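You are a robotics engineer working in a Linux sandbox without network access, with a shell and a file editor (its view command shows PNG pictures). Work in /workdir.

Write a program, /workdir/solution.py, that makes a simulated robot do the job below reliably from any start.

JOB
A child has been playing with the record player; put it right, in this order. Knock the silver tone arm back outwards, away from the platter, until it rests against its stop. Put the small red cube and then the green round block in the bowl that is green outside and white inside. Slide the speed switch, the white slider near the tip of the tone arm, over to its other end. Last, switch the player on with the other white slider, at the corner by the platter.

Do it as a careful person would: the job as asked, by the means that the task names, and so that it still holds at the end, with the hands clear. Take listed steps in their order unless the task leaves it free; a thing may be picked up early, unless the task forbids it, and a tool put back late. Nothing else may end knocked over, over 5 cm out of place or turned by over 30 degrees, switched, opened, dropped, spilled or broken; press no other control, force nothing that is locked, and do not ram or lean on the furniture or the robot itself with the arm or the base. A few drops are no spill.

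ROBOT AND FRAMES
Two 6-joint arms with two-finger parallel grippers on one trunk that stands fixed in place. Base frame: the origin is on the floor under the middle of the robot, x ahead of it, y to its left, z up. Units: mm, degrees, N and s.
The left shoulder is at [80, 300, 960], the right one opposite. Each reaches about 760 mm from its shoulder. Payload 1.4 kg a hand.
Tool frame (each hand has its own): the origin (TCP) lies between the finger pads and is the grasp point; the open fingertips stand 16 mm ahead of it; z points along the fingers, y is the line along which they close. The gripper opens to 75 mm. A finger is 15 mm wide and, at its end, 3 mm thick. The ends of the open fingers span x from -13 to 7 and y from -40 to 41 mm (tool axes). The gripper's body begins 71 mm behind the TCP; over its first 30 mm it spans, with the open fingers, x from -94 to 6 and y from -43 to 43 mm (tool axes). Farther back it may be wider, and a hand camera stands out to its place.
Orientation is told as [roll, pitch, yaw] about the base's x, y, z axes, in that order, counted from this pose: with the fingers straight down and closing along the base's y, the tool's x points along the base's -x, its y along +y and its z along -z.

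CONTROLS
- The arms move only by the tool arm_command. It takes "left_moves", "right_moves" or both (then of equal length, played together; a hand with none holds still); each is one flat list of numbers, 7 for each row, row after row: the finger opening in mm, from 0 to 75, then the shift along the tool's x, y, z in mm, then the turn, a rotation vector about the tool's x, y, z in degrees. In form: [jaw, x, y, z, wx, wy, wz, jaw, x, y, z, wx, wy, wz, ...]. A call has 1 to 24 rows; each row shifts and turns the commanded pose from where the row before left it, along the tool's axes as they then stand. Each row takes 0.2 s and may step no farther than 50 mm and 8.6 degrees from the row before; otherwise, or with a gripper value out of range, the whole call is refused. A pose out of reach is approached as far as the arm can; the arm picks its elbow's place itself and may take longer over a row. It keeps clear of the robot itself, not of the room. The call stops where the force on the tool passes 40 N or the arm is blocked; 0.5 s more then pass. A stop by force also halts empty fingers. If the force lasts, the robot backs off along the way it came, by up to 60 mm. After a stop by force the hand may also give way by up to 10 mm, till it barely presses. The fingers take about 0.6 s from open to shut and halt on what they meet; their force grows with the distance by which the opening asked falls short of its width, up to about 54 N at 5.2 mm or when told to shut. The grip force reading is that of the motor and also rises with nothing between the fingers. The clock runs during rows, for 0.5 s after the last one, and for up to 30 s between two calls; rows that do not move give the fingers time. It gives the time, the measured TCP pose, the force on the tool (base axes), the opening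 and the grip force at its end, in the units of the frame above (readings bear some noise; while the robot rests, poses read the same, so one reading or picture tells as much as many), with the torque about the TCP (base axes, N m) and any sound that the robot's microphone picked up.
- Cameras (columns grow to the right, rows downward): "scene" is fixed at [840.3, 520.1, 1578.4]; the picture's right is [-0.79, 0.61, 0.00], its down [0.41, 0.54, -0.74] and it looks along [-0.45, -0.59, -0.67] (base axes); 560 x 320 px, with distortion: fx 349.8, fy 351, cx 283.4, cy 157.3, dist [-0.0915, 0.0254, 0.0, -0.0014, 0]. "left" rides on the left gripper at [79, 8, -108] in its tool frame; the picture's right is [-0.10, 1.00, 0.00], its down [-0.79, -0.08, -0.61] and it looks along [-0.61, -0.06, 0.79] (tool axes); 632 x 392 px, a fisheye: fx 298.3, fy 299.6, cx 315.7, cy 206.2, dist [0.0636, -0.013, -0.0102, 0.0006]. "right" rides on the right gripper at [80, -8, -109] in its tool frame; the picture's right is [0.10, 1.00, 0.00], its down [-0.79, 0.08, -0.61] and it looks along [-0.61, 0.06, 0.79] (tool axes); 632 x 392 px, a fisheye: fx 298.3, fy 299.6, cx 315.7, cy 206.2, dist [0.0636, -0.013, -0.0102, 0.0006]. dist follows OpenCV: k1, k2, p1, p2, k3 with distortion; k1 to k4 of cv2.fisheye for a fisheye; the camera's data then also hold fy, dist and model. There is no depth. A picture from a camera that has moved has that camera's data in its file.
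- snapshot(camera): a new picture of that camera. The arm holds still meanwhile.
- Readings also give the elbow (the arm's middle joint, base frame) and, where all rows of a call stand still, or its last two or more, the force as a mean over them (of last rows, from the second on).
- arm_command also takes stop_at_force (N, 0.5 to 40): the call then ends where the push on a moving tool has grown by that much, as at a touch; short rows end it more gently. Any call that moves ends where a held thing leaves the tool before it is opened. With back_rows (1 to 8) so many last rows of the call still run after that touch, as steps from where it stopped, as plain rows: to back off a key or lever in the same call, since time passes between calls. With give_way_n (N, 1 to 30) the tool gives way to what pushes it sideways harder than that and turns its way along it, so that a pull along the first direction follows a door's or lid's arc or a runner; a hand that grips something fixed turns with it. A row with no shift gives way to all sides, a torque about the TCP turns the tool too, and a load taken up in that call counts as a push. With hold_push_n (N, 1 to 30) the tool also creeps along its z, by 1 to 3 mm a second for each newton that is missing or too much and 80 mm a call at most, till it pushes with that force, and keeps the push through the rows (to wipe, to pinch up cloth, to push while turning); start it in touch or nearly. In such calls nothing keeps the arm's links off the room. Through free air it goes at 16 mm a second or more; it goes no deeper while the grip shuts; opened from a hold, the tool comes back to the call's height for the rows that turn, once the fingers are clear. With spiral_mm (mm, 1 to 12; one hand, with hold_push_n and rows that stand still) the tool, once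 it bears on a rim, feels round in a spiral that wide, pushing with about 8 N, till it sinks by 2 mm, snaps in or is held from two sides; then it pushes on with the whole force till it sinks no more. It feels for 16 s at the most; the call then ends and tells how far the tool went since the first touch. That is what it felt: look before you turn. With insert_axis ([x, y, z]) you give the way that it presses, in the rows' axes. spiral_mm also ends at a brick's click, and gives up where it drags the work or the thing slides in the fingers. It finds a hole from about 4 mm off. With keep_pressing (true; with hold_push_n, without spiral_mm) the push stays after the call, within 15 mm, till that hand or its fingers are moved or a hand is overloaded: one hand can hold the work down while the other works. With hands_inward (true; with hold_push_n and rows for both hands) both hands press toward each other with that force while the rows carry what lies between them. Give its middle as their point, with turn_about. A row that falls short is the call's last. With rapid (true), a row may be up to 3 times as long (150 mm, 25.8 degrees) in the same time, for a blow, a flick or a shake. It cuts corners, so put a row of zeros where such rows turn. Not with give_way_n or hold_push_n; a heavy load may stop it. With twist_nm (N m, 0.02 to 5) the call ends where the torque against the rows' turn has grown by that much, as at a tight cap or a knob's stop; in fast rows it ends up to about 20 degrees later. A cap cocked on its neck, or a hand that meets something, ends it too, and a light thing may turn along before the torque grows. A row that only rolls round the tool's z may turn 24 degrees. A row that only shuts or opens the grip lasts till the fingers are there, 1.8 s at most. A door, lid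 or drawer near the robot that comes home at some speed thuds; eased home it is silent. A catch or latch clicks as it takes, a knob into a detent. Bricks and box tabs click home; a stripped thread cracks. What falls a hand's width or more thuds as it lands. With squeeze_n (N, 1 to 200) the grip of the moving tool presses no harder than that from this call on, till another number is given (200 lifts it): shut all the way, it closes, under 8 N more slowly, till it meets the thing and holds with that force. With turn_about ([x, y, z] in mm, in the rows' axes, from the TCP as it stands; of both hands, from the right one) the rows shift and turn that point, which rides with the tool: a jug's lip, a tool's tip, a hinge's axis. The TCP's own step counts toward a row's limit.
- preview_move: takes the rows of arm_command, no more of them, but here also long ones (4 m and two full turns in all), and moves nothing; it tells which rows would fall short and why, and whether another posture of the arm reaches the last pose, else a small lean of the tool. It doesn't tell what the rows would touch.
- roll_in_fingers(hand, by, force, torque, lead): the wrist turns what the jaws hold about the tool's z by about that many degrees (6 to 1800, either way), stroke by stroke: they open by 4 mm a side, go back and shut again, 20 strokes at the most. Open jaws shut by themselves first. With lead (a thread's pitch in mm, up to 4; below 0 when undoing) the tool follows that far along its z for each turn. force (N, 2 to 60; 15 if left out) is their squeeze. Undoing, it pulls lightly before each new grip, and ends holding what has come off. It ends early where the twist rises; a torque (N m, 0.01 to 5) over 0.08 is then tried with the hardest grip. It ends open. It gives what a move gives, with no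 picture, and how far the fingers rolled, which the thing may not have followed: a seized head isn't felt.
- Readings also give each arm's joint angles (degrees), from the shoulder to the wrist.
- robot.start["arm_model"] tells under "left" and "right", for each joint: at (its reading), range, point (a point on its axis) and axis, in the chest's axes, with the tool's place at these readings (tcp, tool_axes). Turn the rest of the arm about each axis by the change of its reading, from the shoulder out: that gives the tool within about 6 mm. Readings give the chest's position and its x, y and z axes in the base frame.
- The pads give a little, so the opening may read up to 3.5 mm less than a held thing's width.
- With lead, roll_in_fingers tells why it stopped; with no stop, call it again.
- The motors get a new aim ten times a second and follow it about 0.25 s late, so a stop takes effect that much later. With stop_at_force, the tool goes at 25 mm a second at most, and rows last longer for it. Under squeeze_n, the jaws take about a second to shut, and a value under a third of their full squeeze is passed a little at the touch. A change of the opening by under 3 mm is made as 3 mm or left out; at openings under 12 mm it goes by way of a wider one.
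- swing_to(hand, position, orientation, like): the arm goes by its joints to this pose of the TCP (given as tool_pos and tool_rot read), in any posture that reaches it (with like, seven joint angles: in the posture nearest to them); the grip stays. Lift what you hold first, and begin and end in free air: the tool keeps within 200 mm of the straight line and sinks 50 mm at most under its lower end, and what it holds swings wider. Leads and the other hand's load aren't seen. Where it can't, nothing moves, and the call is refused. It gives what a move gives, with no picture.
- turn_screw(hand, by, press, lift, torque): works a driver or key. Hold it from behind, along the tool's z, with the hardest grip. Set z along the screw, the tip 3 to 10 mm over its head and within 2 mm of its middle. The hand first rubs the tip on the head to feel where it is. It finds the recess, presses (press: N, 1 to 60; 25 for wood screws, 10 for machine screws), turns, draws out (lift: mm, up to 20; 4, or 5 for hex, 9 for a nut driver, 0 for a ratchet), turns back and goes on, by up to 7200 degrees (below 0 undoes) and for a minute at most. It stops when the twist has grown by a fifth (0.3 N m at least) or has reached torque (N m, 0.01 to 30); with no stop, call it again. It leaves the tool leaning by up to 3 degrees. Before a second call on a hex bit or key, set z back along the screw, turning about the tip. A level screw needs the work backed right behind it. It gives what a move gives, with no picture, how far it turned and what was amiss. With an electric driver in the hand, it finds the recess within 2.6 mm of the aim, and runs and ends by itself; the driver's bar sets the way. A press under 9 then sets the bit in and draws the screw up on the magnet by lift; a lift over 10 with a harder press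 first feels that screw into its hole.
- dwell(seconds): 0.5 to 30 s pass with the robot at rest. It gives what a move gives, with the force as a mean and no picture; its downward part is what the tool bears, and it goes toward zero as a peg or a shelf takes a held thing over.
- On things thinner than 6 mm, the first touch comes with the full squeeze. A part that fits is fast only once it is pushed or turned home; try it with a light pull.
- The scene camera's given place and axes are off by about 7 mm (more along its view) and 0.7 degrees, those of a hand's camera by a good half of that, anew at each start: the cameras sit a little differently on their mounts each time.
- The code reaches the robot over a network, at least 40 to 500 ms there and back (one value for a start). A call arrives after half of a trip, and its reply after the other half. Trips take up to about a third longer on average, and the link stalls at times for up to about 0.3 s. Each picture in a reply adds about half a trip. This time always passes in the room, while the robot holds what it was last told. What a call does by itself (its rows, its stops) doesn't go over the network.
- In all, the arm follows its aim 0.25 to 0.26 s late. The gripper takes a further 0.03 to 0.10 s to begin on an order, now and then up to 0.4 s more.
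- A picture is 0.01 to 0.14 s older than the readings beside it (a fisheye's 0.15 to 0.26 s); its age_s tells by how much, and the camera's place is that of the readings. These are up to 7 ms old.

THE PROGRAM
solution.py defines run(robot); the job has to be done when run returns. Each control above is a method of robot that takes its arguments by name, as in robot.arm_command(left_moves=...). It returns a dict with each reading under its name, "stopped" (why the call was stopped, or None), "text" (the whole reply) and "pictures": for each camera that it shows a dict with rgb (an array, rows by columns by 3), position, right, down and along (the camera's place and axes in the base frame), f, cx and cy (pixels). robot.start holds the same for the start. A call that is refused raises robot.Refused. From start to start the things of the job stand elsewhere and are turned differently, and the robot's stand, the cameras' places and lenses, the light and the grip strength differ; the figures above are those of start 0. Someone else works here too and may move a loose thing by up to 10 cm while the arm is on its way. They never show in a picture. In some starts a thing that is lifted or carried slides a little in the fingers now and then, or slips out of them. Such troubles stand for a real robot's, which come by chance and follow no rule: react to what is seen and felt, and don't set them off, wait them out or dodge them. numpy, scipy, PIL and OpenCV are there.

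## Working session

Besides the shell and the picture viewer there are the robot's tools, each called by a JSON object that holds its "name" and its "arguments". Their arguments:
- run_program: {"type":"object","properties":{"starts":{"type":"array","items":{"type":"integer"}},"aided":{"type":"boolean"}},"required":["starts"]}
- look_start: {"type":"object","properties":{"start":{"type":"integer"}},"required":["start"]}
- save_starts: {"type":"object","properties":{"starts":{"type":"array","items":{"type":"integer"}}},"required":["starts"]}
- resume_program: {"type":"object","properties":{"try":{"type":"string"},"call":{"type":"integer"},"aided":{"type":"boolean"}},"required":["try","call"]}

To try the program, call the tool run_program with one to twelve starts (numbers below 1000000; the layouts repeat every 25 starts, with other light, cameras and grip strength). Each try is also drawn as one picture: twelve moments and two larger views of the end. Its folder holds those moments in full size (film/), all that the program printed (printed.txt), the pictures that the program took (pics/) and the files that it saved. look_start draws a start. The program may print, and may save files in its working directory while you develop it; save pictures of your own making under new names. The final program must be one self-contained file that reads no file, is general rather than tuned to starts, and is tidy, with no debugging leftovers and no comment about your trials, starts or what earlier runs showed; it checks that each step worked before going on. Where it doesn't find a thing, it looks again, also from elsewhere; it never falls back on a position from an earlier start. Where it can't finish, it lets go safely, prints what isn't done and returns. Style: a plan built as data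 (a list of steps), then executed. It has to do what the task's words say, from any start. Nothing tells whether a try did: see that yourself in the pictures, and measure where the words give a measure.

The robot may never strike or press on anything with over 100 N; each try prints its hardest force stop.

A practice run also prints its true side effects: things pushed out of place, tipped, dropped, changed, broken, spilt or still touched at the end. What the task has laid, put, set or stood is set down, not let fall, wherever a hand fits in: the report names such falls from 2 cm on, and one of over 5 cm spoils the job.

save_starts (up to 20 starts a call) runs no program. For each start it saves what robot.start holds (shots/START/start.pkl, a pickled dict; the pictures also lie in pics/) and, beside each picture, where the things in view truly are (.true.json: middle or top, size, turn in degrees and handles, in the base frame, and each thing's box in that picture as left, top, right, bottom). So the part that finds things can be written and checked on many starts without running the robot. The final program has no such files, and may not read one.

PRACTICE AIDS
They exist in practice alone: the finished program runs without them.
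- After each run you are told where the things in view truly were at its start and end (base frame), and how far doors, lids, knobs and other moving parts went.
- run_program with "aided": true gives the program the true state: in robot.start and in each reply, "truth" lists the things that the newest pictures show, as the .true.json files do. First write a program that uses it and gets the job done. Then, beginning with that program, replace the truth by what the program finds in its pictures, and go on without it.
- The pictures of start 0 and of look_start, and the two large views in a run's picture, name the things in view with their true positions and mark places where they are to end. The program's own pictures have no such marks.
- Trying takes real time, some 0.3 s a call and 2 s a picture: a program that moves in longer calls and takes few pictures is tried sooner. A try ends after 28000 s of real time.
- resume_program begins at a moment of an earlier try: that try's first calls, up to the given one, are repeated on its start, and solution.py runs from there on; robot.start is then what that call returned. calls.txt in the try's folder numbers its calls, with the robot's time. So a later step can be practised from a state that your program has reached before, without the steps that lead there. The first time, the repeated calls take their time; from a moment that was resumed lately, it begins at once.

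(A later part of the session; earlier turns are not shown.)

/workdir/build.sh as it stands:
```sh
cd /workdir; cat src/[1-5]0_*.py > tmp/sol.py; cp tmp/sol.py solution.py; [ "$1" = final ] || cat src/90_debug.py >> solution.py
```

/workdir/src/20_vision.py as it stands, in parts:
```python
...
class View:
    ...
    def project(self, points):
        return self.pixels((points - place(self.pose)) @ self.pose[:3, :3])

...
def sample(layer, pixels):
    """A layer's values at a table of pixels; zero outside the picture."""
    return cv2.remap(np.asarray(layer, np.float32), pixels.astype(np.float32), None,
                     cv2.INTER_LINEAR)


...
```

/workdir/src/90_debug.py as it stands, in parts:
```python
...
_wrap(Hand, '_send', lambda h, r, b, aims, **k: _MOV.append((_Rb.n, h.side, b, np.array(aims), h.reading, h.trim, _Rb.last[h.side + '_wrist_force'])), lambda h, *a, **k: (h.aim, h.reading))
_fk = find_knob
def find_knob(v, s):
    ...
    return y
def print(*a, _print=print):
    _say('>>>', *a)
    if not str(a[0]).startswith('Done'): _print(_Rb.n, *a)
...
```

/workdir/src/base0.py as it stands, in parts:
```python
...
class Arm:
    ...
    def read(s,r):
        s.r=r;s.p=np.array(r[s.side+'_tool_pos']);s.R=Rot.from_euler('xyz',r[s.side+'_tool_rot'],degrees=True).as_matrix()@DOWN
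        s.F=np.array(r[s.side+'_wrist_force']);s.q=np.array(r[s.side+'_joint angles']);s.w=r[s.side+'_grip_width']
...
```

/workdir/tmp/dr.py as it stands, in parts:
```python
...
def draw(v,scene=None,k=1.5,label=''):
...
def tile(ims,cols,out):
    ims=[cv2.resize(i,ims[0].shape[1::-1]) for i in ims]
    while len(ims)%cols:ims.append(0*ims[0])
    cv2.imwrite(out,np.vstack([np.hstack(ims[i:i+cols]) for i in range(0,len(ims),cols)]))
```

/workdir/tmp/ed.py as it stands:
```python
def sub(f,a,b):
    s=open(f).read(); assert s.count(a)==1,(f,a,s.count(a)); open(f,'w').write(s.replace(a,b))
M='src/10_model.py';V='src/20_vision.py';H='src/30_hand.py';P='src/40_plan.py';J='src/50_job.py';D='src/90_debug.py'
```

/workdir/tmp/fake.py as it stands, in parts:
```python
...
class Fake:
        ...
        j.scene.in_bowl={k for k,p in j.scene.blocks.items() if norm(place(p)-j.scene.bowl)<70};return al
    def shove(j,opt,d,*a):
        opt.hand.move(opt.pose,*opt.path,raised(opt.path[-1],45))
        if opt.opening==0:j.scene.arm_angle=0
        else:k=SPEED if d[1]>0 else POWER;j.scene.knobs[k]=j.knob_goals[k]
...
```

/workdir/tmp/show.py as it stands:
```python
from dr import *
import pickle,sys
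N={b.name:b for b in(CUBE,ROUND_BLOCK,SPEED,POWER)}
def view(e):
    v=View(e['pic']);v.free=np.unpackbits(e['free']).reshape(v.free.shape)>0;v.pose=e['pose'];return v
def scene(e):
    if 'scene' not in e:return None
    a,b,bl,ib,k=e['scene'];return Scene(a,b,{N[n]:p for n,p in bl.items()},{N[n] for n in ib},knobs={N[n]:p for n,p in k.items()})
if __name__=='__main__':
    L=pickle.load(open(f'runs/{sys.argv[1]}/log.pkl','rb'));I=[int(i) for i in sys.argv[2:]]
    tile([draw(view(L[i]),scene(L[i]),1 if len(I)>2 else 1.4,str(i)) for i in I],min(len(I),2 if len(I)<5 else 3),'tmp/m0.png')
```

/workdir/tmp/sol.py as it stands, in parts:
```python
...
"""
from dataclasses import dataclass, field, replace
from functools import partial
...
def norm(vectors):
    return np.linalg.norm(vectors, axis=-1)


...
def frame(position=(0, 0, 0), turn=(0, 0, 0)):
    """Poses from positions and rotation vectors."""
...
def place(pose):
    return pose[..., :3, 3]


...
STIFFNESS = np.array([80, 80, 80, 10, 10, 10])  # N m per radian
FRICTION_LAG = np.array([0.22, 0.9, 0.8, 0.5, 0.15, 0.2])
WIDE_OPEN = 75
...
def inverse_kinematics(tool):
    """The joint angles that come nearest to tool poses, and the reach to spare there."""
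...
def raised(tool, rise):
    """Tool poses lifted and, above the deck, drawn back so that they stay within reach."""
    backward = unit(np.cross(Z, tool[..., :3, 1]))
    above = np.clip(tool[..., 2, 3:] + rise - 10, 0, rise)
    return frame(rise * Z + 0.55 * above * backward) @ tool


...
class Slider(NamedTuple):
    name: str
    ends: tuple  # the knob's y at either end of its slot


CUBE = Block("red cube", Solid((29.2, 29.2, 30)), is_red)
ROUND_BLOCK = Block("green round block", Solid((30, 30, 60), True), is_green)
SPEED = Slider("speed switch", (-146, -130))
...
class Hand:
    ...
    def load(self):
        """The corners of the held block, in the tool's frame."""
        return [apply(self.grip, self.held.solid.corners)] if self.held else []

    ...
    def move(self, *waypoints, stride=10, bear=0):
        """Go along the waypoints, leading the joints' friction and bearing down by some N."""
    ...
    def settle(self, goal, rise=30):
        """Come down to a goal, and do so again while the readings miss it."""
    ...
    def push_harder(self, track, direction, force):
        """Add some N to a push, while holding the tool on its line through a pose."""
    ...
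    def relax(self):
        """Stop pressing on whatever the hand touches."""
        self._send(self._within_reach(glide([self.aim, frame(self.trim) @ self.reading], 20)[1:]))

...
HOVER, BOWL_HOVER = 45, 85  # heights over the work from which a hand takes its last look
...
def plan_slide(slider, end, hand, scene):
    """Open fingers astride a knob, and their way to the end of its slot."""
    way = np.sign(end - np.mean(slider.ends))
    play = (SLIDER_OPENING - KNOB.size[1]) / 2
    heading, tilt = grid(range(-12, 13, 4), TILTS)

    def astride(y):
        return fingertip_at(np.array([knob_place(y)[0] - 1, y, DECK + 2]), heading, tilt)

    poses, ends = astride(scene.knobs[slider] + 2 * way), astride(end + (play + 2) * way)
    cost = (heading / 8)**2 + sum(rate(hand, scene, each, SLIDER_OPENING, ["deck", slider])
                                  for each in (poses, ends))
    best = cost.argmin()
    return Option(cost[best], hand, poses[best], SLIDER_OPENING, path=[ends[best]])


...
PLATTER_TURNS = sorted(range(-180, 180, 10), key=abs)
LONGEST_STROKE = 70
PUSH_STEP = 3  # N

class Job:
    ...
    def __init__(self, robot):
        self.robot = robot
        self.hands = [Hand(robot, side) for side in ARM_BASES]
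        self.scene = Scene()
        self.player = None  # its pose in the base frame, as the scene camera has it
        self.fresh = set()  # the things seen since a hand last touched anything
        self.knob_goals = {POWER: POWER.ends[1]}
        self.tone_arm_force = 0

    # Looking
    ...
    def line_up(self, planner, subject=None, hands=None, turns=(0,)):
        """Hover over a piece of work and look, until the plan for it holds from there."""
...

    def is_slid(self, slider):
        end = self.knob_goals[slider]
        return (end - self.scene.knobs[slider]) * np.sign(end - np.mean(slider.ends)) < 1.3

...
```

View /workdir/runs/009_start0/film.png

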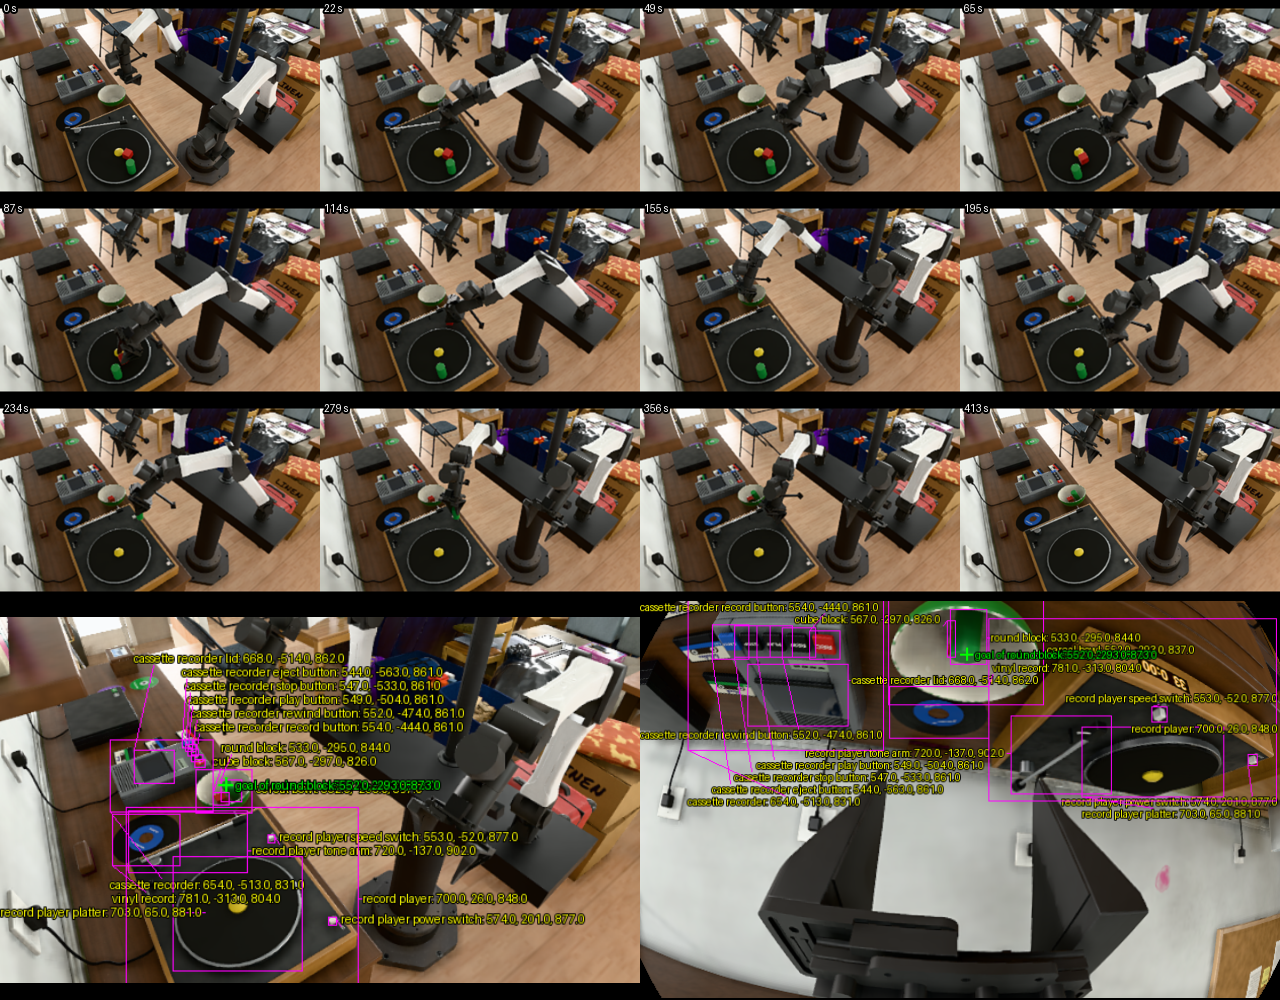

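```bash
cd /workdir && cat > tmp/crop.py <<'E'
from show import *
# crop.py run x y z half idx...
L=pickle.load(open(f'runs/{sys.argv[1]}/log.pkl','rb'));p=np.array(list(map(float,sys.argv[2:5])));h=int(sys.argv[5]);ims=[]
for i in map(int,sys.argv[6:]):
    v=view(L[i]);c=v.project(p[None])[0];k=200/h
    im=draw(v,scene(L[i]),k)[::-1,::-1]
    im=cv2.getRectSubPix(np.ascontiguousarray(im),(400,300),tuple(((c+.5)*k).tolist()))[::-1,::-1].copy();cv2.putText(im,str(i),(5,20),0,.6,(0,255,255),2);ims.append(im)
tile(ims,min(3,len(ims)),'tmp/m0.png')
E
python3 tmp/crop.py 009_start18 -140 -138 4 100 30 32 33 36 40 46
```

```text
(no output)
```

View /workdir/tmp/m0.png

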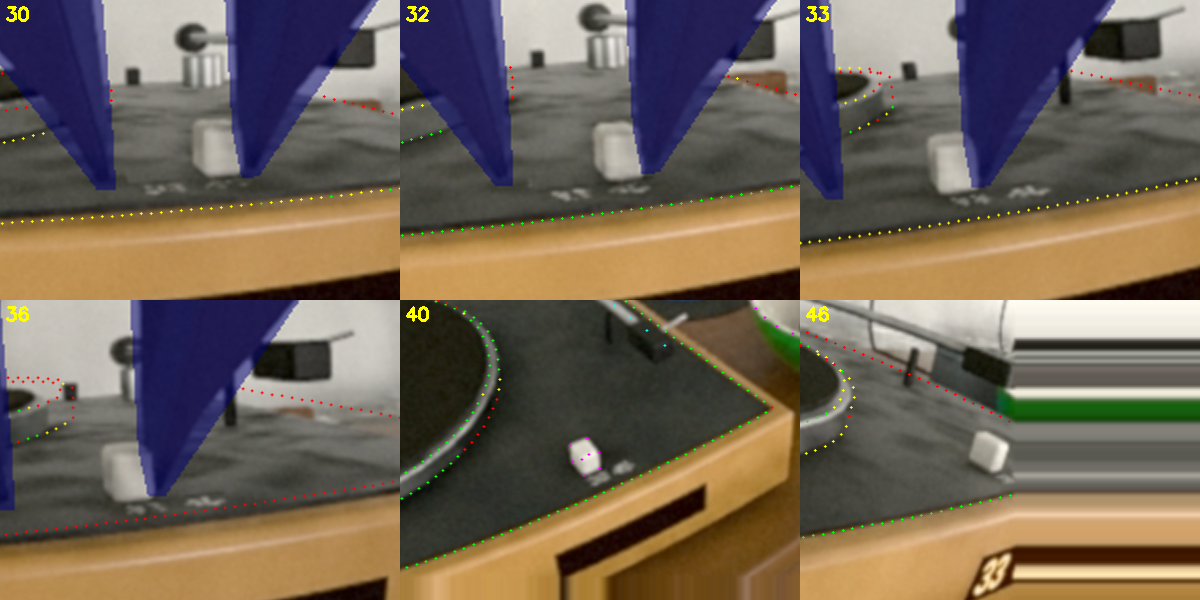

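```bash
cd /workdir && for s in 0 5; do awk '/plan_bowl_drop/{f=1} /Done/{f=0} f' runs/009_start$s/log.txt | cut -c1-150 | sed 's/ F\[.*//' ; echo; done
```

```text
51|140 plan plan_bowl_drop cost 5.2 turn 0 r[-98.4,-364.2,-34.5]h6 t32 0.4s
53|149   move r [-120.5,-366.5,50.5]h6 t32 miss [-1.6,-1.4,-7.2]
54|149   grip [0.2,-0.1,1.0] level 32
54|149  look#13 r [-121.3,-361.6,44.3]h6 t32 d [0.8,6.3,1.0] 0.6 124 0.55
54|149    knob speed switch -146.4
54|149    sees bowl[-119.3,-368.3,-1.9] speed-146.4
54|149 plan plan_bowl_drop cost 4.7 turn 0 r[-96.1,-365.8,-37.3]h6 t32 0.4s
55|155   move r [-96.1,-365.8,-27.3]h6 t32 miss [-3.1,-1.9,-5.6]
57|163   move r [-96.1,-365.8,-27.3]h6 t32 miss [-1.9,1.7,-3.0]
59|171   move r [-96.1,-365.8,-27.3]h6 t32 miss [-0.6,-1.6,-0.6]
60|174   move r [-96.1,-365.8,-41.3]h6 t32 miss [-0.1,1.2,8.1]
61|176   relax [-96.9,-365.0,-30.6]h6 t31
62|177   jaws 47 [-95.9,-365.1,-29.5]h6 t31
63|182   move r [-120.8,-367.6,55.5]h6 t31 miss [3.7,0.4,4.0]
64|184   move r [-148.9,-361.4,141.7]h6 t20 miss [2.9,-0.3,3.1]
65|184  look#14 r [-145.4,-365.2,143.9]h5 t20 d [0.6,-3.5,-0.9] 0.3 191 0.72
65|184    sees arm-0.1 bowl[-120.3,-369.0,-2.1] gre[26.6,92.0,44.9]y4 up1.00 red[-112.2,-372.3,-46.4]y8 up1.00 IN
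95|279 plan plan_bowl_drop cost 13.8 turn 0 r[-149.0,-373.0,-9.0]h6 t32 0.5s
97|288   move r [-185.1,-376.6,76.0]h6 t32 miss [-1.6,-0.6,-3.1]
98|288   grip [0.8,0.4,0.6] level 32
98|288  look#20 r [-184.8,-372.5,73.3]h6 t32 d [2.0,4.6,0.4] 0.6 156 0.66
98|288    sees arm0.5 bowl[-119.0,-368.1,-2.3] red[-109.3,-371.6,-45.9]y5 up1.00 IN speed-147.0
98|288 plan plan_bowl_drop cost 11.8 turn 0 r[-149.7,-371.4,-9.0]h6 t32 0.5s
100|296   move r [-149.7,-371.4,1.0]h6 t32 miss [-1.4,-1.7,-3.5]
102|304   move r [-149.7,-371.4,1.0]h6 t32 miss [-2.0,-0.4,-2.9]
103|306   move r [-149.7,-371.4,-13.0]h6 t32 miss [5.0,0.6,4.1]
104|308   relax [-144.6,-371.1,-7.9]h6 t33
105|310   jaws 46 [-144.9,-371.3,-7.8]h6 t33
106|314   move r [-181.6,-374.9,77.2]h6 t33 miss [3.3,-0.8,4.5]
107|317   move r [-188.3,-366.1,141.7]h6 t20 miss [2.3,0.1,2.5]
108|317  look#21 r [-185.3,-369.0,143.4]h5 t20 d [0.7,-3.0,-0.8] 0.4 183 0.75
108|317    sees bowl[-120.1,-368.6,-2.6] gre[-133.6,-371.8,-30.9]y82 up1.00 IN

21|49 plan plan_bowl_drop cost 16.2 turn 0 l[-108.4,-365.2,-41.2]h-35 t32 0.1s
23|60   move l [-123.5,-354.4,43.8]h-35 t32 miss [-2.0,-0.7,0.8]
24|60   grip [0.5,-0.0,1.5] level 32
24|60  look#6 l [-124.9,-354.2,44.8]h-35 t32 d [0.7,0.9,0.2] 0.4 37 0.95
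24|60    sees bowl[-111.2,-358.6,-2.1]
24|60 plan plan_bowl_drop cost 14.6 turn 0 l[-108.3,-362.8,-40.9]h-35 t32 0.1s
25|65   move l [-108.3,-362.8,-30.9]h-35 t32 miss [-3.3,2.4,-5.7]
27|73   move l [-108.3,-362.8,-30.9]h-35 t32 miss [-1.6,1.5,-2.4]
28|75   move l [-108.3,-362.8,-44.9]h-35 t32 miss [-0.4,-0.5,4.8]
29|77   relax [-108.7,-364.8,-39.0]h-35 t32
30|78   jaws 47 [-108.6,-365.1,-36.0]h-35 t32
31|82   move l [-126.1,-352.7,49.0]h-35 t32 miss [1.6,-2.4,9.3]
32|85   move l [-180.6,-288.5,155.0]h-50 t28 miss [1.1,-0.1,6.6]
33|85  look#7 l [-179.3,-288.1,161.8]h-50 t29 d [0.2,0.6,0.2] 0.4 53 0.91
33|85    sees arm-0.1 bowl[-112.5,-360.1,-2.4] red[-108.5,-364.8,-47.7]y54 up0.99 IN
41|103 plan plan_bowl_drop cost 16.1 turn 0 l[-143.8,-340.9,-10.9]h-51 t31 0.1s
43|114   move l [-166.2,-313.7,74.1]h-51 t31 miss [2.8,-2.3,5.8]
44|114   grip [0.0,0.0,0.0] level 31
44|114  look#10 l [-163.6,-314.5,79.4]h-51 t31 d [-0.3,1.4,-0.5] 0.4 41 0.98
44|114    sees arm-1.1 bowl[-115.8,-360.5,-5.5] red[-114.1,-365.2,-48.3]y49 up0.98 IN
44|114 plan plan_bowl_drop cost 15.7 turn 0 l[-147.0,-341.1,-14.0]h-51 t31 0.1s
46|121   move l [-147.0,-341.1,-4.0]h-51 t31 miss [2.5,-1.4,5.4]
48|128   move l [-147.0,-341.1,-4.0]h-51 t31 miss [0.8,-0.9,1.8]
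49|131   move l [-147.0,-341.1,-18.0]h-51 t31 miss [4.3,-5.2,3.4]
50|133   relax [-142.5,-346.6,-14.1]h-51 t33
51|134   jaws 47 [-142.4,-346.5,-14.0]h-51 t33
52|138   move l [-163.6,-320.5,71.0]h-51 t33 miss [-0.1,0.5,2.6]
53|141   move l [-199.5,-285.0,155.0]h-52 t28 miss [-0.5,-0.4,6.6]
54|141  look#11 l [-196.9,-284.8,163.2]h-52 t29 d [3.1,0.6,1.6] 0.9 51 0.86
54|141    sees arm-0.1 bowl[-112.6,-359.7,-2.7] gre[-126.0,-358.1,-31.0]y83 up0.99 IN
```

```bash
cd /workdir && cat > tmp/bowls.py <<'E'
from show import *
ims=[]
for r in sys.argv[1:]:
    L=pickle.load(open(f'runs/{r}/log.pkl','rb'))
    I=[i for i,e in enumerate(L) if 'scene' in e and 'green round block' in e['scene'][3]]
    side=[i for i in I if sample(view(L[i]).free,view(L[i]).project(L[i]['scene'][1][None,None]))[0,0]>0 and L[i]['pose'][2,3]>150]
    for i in (I[0],side[-1]):
        v=view(L[i]);p=L[i]['scene'][1]-20*Z;c=v.project(p[None])[0];k=norm(p-place(v.pose))/190
        im=cv2.resize((255*(v.image[...,::-1]/255)**.7).astype(np.uint8),None,fx=k,fy=k,interpolation=cv2.INTER_CUBIC)
        im=cv2.getRectSubPix(im,(270,240),tuple(((c+.5)*k).tolist()))[::-1,::-1].copy();cv2.putText(im,r[4:]+' '+str(i),(5,20),0,.6,(0,255,255),2);ims.append(im)
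tile(ims,4,'tmp/m0.png')
E
python3 tmp/bowls.py 009_start0 009_start1 009_start5 009_start18
```

```text
(no output)
```

View /workdir/tmp/m0.png

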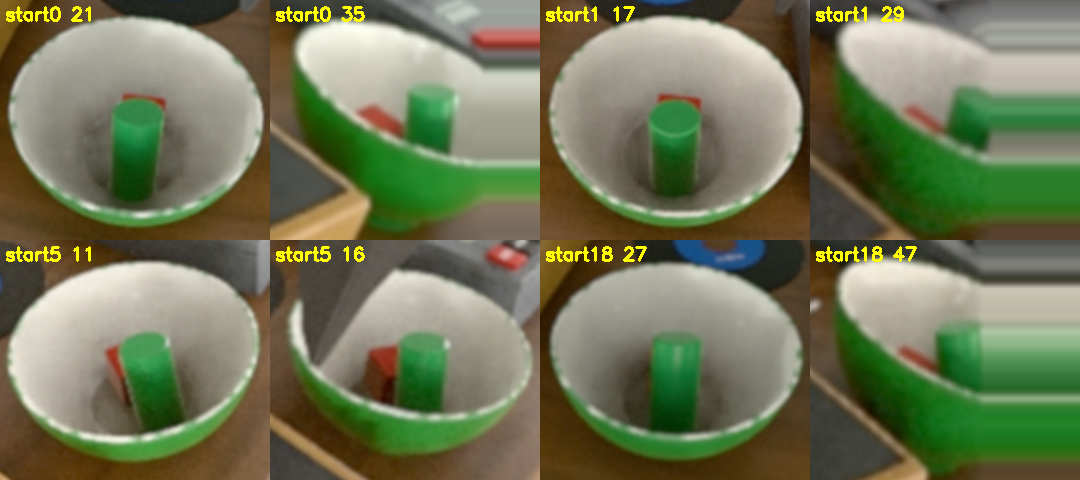

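```bash
cd /workdir && cat > tmp/a2.py <<'E'
import sys,pickle,numpy as np,glob
from sol import *
np.set_printoptions(precision=2,suppress=True,linewidth=200,sign=' ',floatmode='fixed')
A=[]
for r in sys.argv[1:]:
  M=pickle.load(open(r+'/mov.pkl','rb'))
  txt={int(l.split('|')[0]):l for l in open(r+'/log.txt') if ' move ' in l}
  for sd in('left','right'):
    R=[]
    for n,side,(a0,r0),aims,r1,trim,F in M:
        if side!=sd or n not in txt or len(aims)<7:continue
        q=inverse_kinematics(aims)[0];qr=inverse_kinematics(r1)[0];lag=q[-1]-qr
        if abs(lag[0])>.6 or abs(lag[3])>1.0 or 'miss' not in txt[n]:continue
        s=np.zeros(6)
        for a,b in zip(q,q[1:]):s=np.clip(s+(b-a)/(2*FRICTION_LAG),-1,1)
        R.append((s,lag))
    if not R:continue
    R=np.array(R);A.append(R)
    print(r[5:],sd[0],'+',np.array([R[R[:,0,j]>.95,1,j].mean() for j in range(4)]),'-',np.array([R[R[:,0,j]<-.95,1,j].mean() for j in range(4)]))
R=np.vstack(A)
for sg in(1,-1):
    print(sg,np.array([R[R[:,0,j]*sg>.95,1,j].mean() for j in range(6)]),np.array([R[R[:,0,j]*sg>.95,1,j].std() for j in range(6)]))
for s2,s3 in product((1,-1),repeat=2):
    m=(R[:,0,1]*s2>.95)&(R[:,0,2]*s3>.95);print(s2,s3,m.sum(),R[m,1,1:3].mean(0),R[m,1,1:3].std(0),np.corrcoef(R[m,1,1:3].T)[0,1])
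E
python3 tmp/a2.py runs/008* runs/009* 2>/dev/null; grep -c push runs/009*/log.txt
```

```text
008_start3 l + [ 0.22  0.65  0.39  0.34] - [-0.19 -0.93 -0.51 -0.52]
008_start3 r + [ 0.33  0.83  0.28  0.25] - [-0.17 -0.87 -0.51 -0.19]
009_start0 l + [ 0.30  0.68  0.32  0.24] - [-0.20 -0.96 -0.35 -0.39]
009_start0 r + [ 0.20  0.46  0.50  0.16] - [-0.27 -1.16 -0.25 -0.31]
009_start1 l + [ 0.21  0.70  0.59  0.38] - [-0.26 -1.03 -0.39 -0.56]
009_start1 r + [ 0.25  0.77  0.28  0.24] - [-0.19 -0.95 -0.42 -0.48]
009_start18 l + [ 0.38  0.81 -0.04  0.55] - [-0.11 -0.75 -0.60 -0.23]
009_start18 r + [ 0.32  0.83  0.37  0.15] - [-0.19 -0.84 -0.40 -0.60]
009_start5 l + [ 0.19  0.56  0.29  0.35] - [-0.30 -0.86 -0.16 -0.48]
1 [ 0.27  0.70  0.31  0.33  0.19  0.28] [ 0.13  0.27  0.47  0.37  0.23  0.16]
-1 [-0.21 -0.92 -0.43 -0.40 -0.29 -0.27] [ 0.13  0.31  0.47  0.37  0.15  0.19]
1 1 19 [ 0.74  0.18] [ 0.31  0.53] -0.81663666162035
1 -1 100 [ 0.73 -0.44] [ 0.26  0.47] -0.876951698378146
-1 1 59 [-0.99  0.34] [ 0.27  0.42] -0.406283794274116
-1 -1 23 [-0.79 -0.36] [ 0.32  0.49] -0.5505771878141256
runs/009_start0/log.txt:11
runs/009_start1/log.txt:9
runs/009_start18/log.txt:17
runs/009_start5/log.txt:8
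```

```bash
cd /workdir && python3 - <<'E'
import sys;sys.path.insert(0,'tmp')
from ed import *
sub(M,'[0.22, 0.9, 0.8, 0.5, 0.15, 0.2]','[0.24, 0.8, 0.38, 0.37, 0.24, 0.27]')
s=open(J).read()
a=s.index('    def shove(');b=s.index('    def is_slid(')
s=s[:a]+'''    def shove(self, thing, option, direction):
        """Push a thing along the option's path, harder and harder until the hand gets there.

        A last push seats it against its stop; each new try adds another such push.
        """
        hand, end = option.hand, option.path[-1]
        self.shoves[thing] += 1
        seatings = self.shoves[thing]
        hand.settle(option.pose)
        hand.move(*option.path, stride=5)
        for _ in range(STRONGEST_PUSH // PUSH_STEP):
            seatings -= direction @ place(end - hand.pose) < 8
            hand.push_harder(end, direction, PUSH_STEP)
            if not seatings:
                break
        hand.relax()
        clear = frame(-5 * direction) @ hand.pose
        hand.move(clear, raised(clear, HOVER))

    def rest_tone_arm(self, tone_arm):
        self.shove(tone_arm, self.line_up(plan_tone_arm_push, turns=PLATTER_TURNS[::3]), -Y)

    def tone_arm_rests(self, _):
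        return self.scene.arm_angle < 1.6

    def slide(self, slider):
        end = self.knob_goals[slider]
        option = self.line_up(partial(plan_slide, slider, end))
        self.shove(slider, option, slider.toward(end) * Y)

'''+s[b:]
open(J,'w').write(s)
sub(J,'* np.sign(end - np.mean(slider.ends)) < 1.3','* slider.toward(end) < 1.3')
sub(J,'        self.tone_arm_force = 0\n','        self.shoves = Counter()\n')
sub(J,'PUSH_STEP = 3  # N','PUSH_STEP, STRONGEST_PUSH = 3, 30')
sub(M,'from dataclasses','from collections import Counter\nfrom dataclasses')
sub(M,'''at either end of its slot
''','''at either end of its slot

    def toward(self, end):
        return np.sign(end - np.mean(self.ends))
''')
sub(P,'way = np.sign(end - np.mean(slider.ends))','way = slider.toward(end)')
sub('tmp/fake.py','def shove(j,opt,d,*a)','def shove(j,t,opt,d)')
s=open(D).read();a=s.index('_fk = find_knob');b=s.index('def print');open(D,'w').write(s[:a]+s[b:])
E
for s in 0 1 5; do grep -B1 -A1 ' push ' runs/009_start$s/log.txt | grep -v 'look\|--' | sed 's/\] \[.*\] F/] F/; s/ w.*//; s/move . [^ ]* /move /' | cut -d' ' -f2- | tr -s ' ' | tr '\n' ';' | sed 's/relax[^;]*;/\n/g'; echo; done;  grep -h 'plan ' runs/009_start0/log.txt runs/009_start18/log.txt | sed 's/plan plan_//; s/\.[0-9]\([],]\)/\1/g'
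```

```text
 push miss [0.2,4.7,-0.0] F[4.9,-0.3,2.9]; 
 knob speed switch -146.0; push miss [0.8,-16.4,0.1] F[3.6,-0.7,4.8]; knob speed switch -145.9; push miss [0.1,-16.5,-0.9] F[-0.7,-5.9,4.5]; knob speed switch -145.6; push miss [0.2,-2.4,0.6] F[-8.1,-12.0,0.1]; knob speed switch -130.4; push miss [0.9,-0.7,0.2] F[-4.8,-13.5,2.2]; 
 knob power switch 140.0; push miss [-1.2,16.8,-0.6] F[-6.2,5.4,0.6]; knob power switch 139.8; push miss [-0.9,16.6,-1.3] F[-2.6,7.6,2.3]; knob power switch 139.7; push miss [0.0,2.5,-0.6] F[-4.8,9.7,2.4]; knob power switch 124.4; push miss [-0.2,1.2,-0.6] F[-7.0,12.4,0.7]; 

 push miss [1.9,4.3,0.9] F[5.0,-0.6,3.4]; 
 knob speed switch -145.5; push miss [1.4,-3.9,0.3] F[0.6,-1.9,1.5]; knob speed switch -132.4; push miss [0.4,-0.9,-0.2] F[-3.8,-6.9,-0.4]; knob speed switch -129.9; push miss [1.4,-0.6,0.3] F[-3.1,-9.8,1.1]; 
 knob power switch 139.6; push miss [0.8,16.5,0.4] F[-4.4,5.5,0.9]; knob power switch 139.5; push miss [0.7,2.2,0.1] F[0.6,6.1,2.3]; knob power switch 124.1; push miss [1.0,1.0,-0.6] F[1.9,8.2,1.5]; 

 push miss [0.9,6.7,0.4] F[3.5,3.4,3.0]; 
 knob speed switch -145.5; push miss [0.1,-2.0,1.6] F[-0.5,-2.1,-1.0]; knob speed switch -129.6; push miss [0.3,-0.8,1.5] F[7.1,-4.3,1.7]; 
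 knob power switch 139.8; push miss [2.1,16.2,1.2] F[-0.6,6.3,-0.4]; knob power switch 139.4; push miss [1.7,2.4,1.6] F[-4.4,2.7,-1.8]; knob power switch 124.0; push miss [2.5,1.0,0.8] F[-6.2,6.2,-1.4]; 

4|5 tone_arm_push cost 7.3 turn 0 l[-69,-99,32]h-20 t60 2.9s
7|17 tone_arm_push cost 5.8 turn 0 l[-69,-99,32]h-20 t60 0.6s
16|42 grasp cost 15.6 turn -30 l[-5,42,41]h-6 t60 0.5s
16|42 platter_stroke cost 4.7 turn 0 l[-110,8,32]h-17 t36 0.9s
16|42 platter_stroke cost 4.7 turn 0 l[-110,8,32]h-17 t36 0.9s
18|49 platter_stroke cost 3.2 turn 0 l[-110,8,32]h-17 t36 1.0s
26|69 grasp cost 12.4 turn 0 l[-4,42,42]h-5 t60 0.5s
30|77 grasp cost 12.2 turn 0 l[-5,42,41]h-5 t60 0.5s
32|82 grasp cost 10.7 turn 0 l[-5,42,41]h-5 t60 0.5s
35|92 deck_drop cost 5.9 turn 0 l[-110,-128,24]h-40 t60 0.4s
37|98 deck_drop cost 5.0 turn 0 l[-111,-127,25]h-40 t60 0.4s
44|119 grasp cost 1.7 turn 0 r[-110,-133,16]h50 t32 0.1s
48|130 grasp cost 0.2 turn 0 r[-112,-131,17]h49 t32 0.1s
51|140 bowl_drop cost 5.2 turn 0 r[-98,-364,-34]h6 t32 0.4s
54|149 bowl_drop cost 4.7 turn 0 r[-96,-365,-37]h6 t32 0.4s
65|184 grasp cost 7.9 turn 130 r[-90,-40,60]h36 t48 0.6s
65|184 platter_stroke cost 5.0 turn 0 l[-82,74,31]h-10 t40 0.9s
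65|184 platter_stroke cost 5.0 turn 0 l[-82,74,31]h-10 t40 0.9s
68|195 platter_stroke cost 3.5 turn 0 l[-82,74,31]h-10 t40 1.0s
75|215 grasp cost 4.8 turn 0 l[-73,67,61]h-11 t44 0.0s
77|219 grasp cost 3.3 turn 0 l[-72,67,60]h-10 t44 0.0s
80|228 deck_drop cost 3.3 turn 0 l[-128,-112,44]h-30 t44 0.3s
82|234 deck_drop cost 1.9 turn 0 l[-129,-112,43]h-30 t45 0.4s
87|248 grasp cost 1.5 turn 0 r[-125,-116,43]h32 t32 0.1s
90|258 grasp cost 0.0 turn 0 r[-127,-115,42]h32 t32 0.1s
95|279 bowl_drop cost 13.8 turn 0 r[-149,-373,-9]h6 t32 0.5s
98|288 bowl_drop cost 11.8 turn 0 r[-149,-371,-9]h6 t32 0.5s
110|321 slide cost 3.8 turn 0 r[-144,-144,16]h0 t28 0.1s
112|326 slide cost 2.3 turn 0 r[-144,-144,16]h0 t28 0.1s
131|373 slide cost 3.0 turn 0 l[-144,138,16]h0 t28 0.1s
133|376 slide cost 1.5 turn 0 l[-144,138,16]h0 t28 0.1s
4|4 tone_arm_push cost 7.2 turn 0 l[-69,-99,32]h-20 t60 1.0s
6|12 tone_arm_push cost 5.7 turn 0 l[-69,-99,32]h-20 t60 0.2s
15|36 grasp cost 10.1 turn -110 l[-61,-14,36]h-11 t52 0.4s
15|36 platter_stroke cost 5.4 turn 0 l[-113,-5,31]h-14 t44 0.5s
15|36 platter_stroke cost 5.4 turn 0 l[-113,-5,31]h-14 t44 0.5s
17|41 platter_stroke cost 3.9 turn 0 l[-113,-5,31]h-14 t44 0.5s
26|61 grasp cost 9.2 turn -50 l[-59,-20,35]h-7 t52 0.4s
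26|61 platter_stroke cost 5.0 turn 0 l[-109,-20,31]h-15 t40 0.5s
26|61 platter_stroke cost 5.0 turn 0 l[-109,-20,31]h-15 t40 0.5s
28|66 platter_stroke cost 3.5 turn 0 l[-109,-20,31]h-15 t40 0.6s
36|85 grasp cost 5.8 turn 0 l[-58,-24,35]h-9 t52 0.0s
38|89 grasp cost 4.3 turn 0 l[-57,-25,35]h-11 t52 0.0s
42|103 deck_drop cost 9.7 turn 0 l[-127,-112,19]h-60 t53 0.2s
44|108 deck_drop cost 8.8 turn 0 l[-128,-111,19]h-60 t53 0.2s
49|120 grasp cost 2.5 turn 0 r[-128,-117,18]h30 t48 0.1s
52|131 grasp cost 1.0 turn 0 r[-128,-115,17]h27 t48 0.1s
55|139 bowl_drop cost 6.1 turn 0 r[-80,-361,-33]h10 t41 0.4s
58|147 bowl_drop cost 5.2 turn 0 r[-79,-363,-34]h9 t43 0.4s
70|182 grasp cost 10.8 turn 110 l[-22,39,61]h-9 t60 0.3s
70|182 platter_stroke cost 5.4 turn 0 l[-93,63,31]h-7 t44 0.5s
70|182 platter_stroke cost 5.4 turn 0 l[-93,63,31]h-7 t44 0.5s
73|191 platter_stroke cost 3.9 turn 0 l[-101,50,31]h-9 t44 0.5s
82|212 grasp cost 9.8 turn 50 l[-19,42,60]h-8 t60 0.3s
82|212 platter_stroke cost 5.0 turn 0 l[-92,63,31]h-7 t40 0.5s
82|212 platter_stroke cost 5.0 turn 0 l[-92,63,31]h-7 t40 0.5s
84|216 platter_stroke cost 3.5 turn 0 l[-92,63,31]h-7 t40 0.5s
90|232 grasp cost 6.0 turn 0 l[-18,42,61]h-8 t60 0.0s
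94|238 grasp cost 6.0 turn 0 l[-19,42,60]h-8 t60 0.0s
96|242 grasp cost 4.5 turn 0 l[-18,42,61]h-8 t60 0.0s
100|255 deck_drop cost 5.1 turn 0 l[-126,-113,43]h-20 t61 0.2s
102|260 deck_drop cost 3.6 turn 0 l[-128,-112,43]h-20 t61 0.2s
110|284 grasp cost 2.5 turn 0 r[-129,-117,42]h32 t48 0.1s
113|294 grasp cost 1.0 turn 0 r[-132,-117,43]h33 t48 0.1s
118|313 bowl_drop cost 17.7 turn 0 r[-135,-371,-6]h10 t48 0.5s
121|320 bowl_drop cost 12.7 turn 0 r[-136,-373,-6]h9 t47 0.5s
131|343 slide cost 4.8 turn 0 l[-148,-144,15]h-4 t44 0.1s
134|354 slide cost 3.3 turn 0 l[-148,-144,15]h-4 t44 0.1s
163|403 slide cost 3.0 turn 0 l[-144,138,16]h0 t28 0.1s
165|406 slide cost 1.5 turn 0 l[-144,138,16]h0 t28 0.1s
```

```bash
cd /workdir && sh build.sh && python3 tmp/fake.py 2 | cut -c1-200
```

```text
== 2 calls 85 looks 19 clock 228 cpu 14
tone_arm_push 4.2 l[-68,-102,34]h-30 t52 | grasp 8.6 turn -90 r[-87,-39,36]h46 t52 | platter_stroke 3.3 l[-108,-20,32]h-17 t36 | grasp 4.6 l[-36,-86,36]h-6 t52 | deck_drop 5.6 l[-127,-88,18]h30 t52 | 
```

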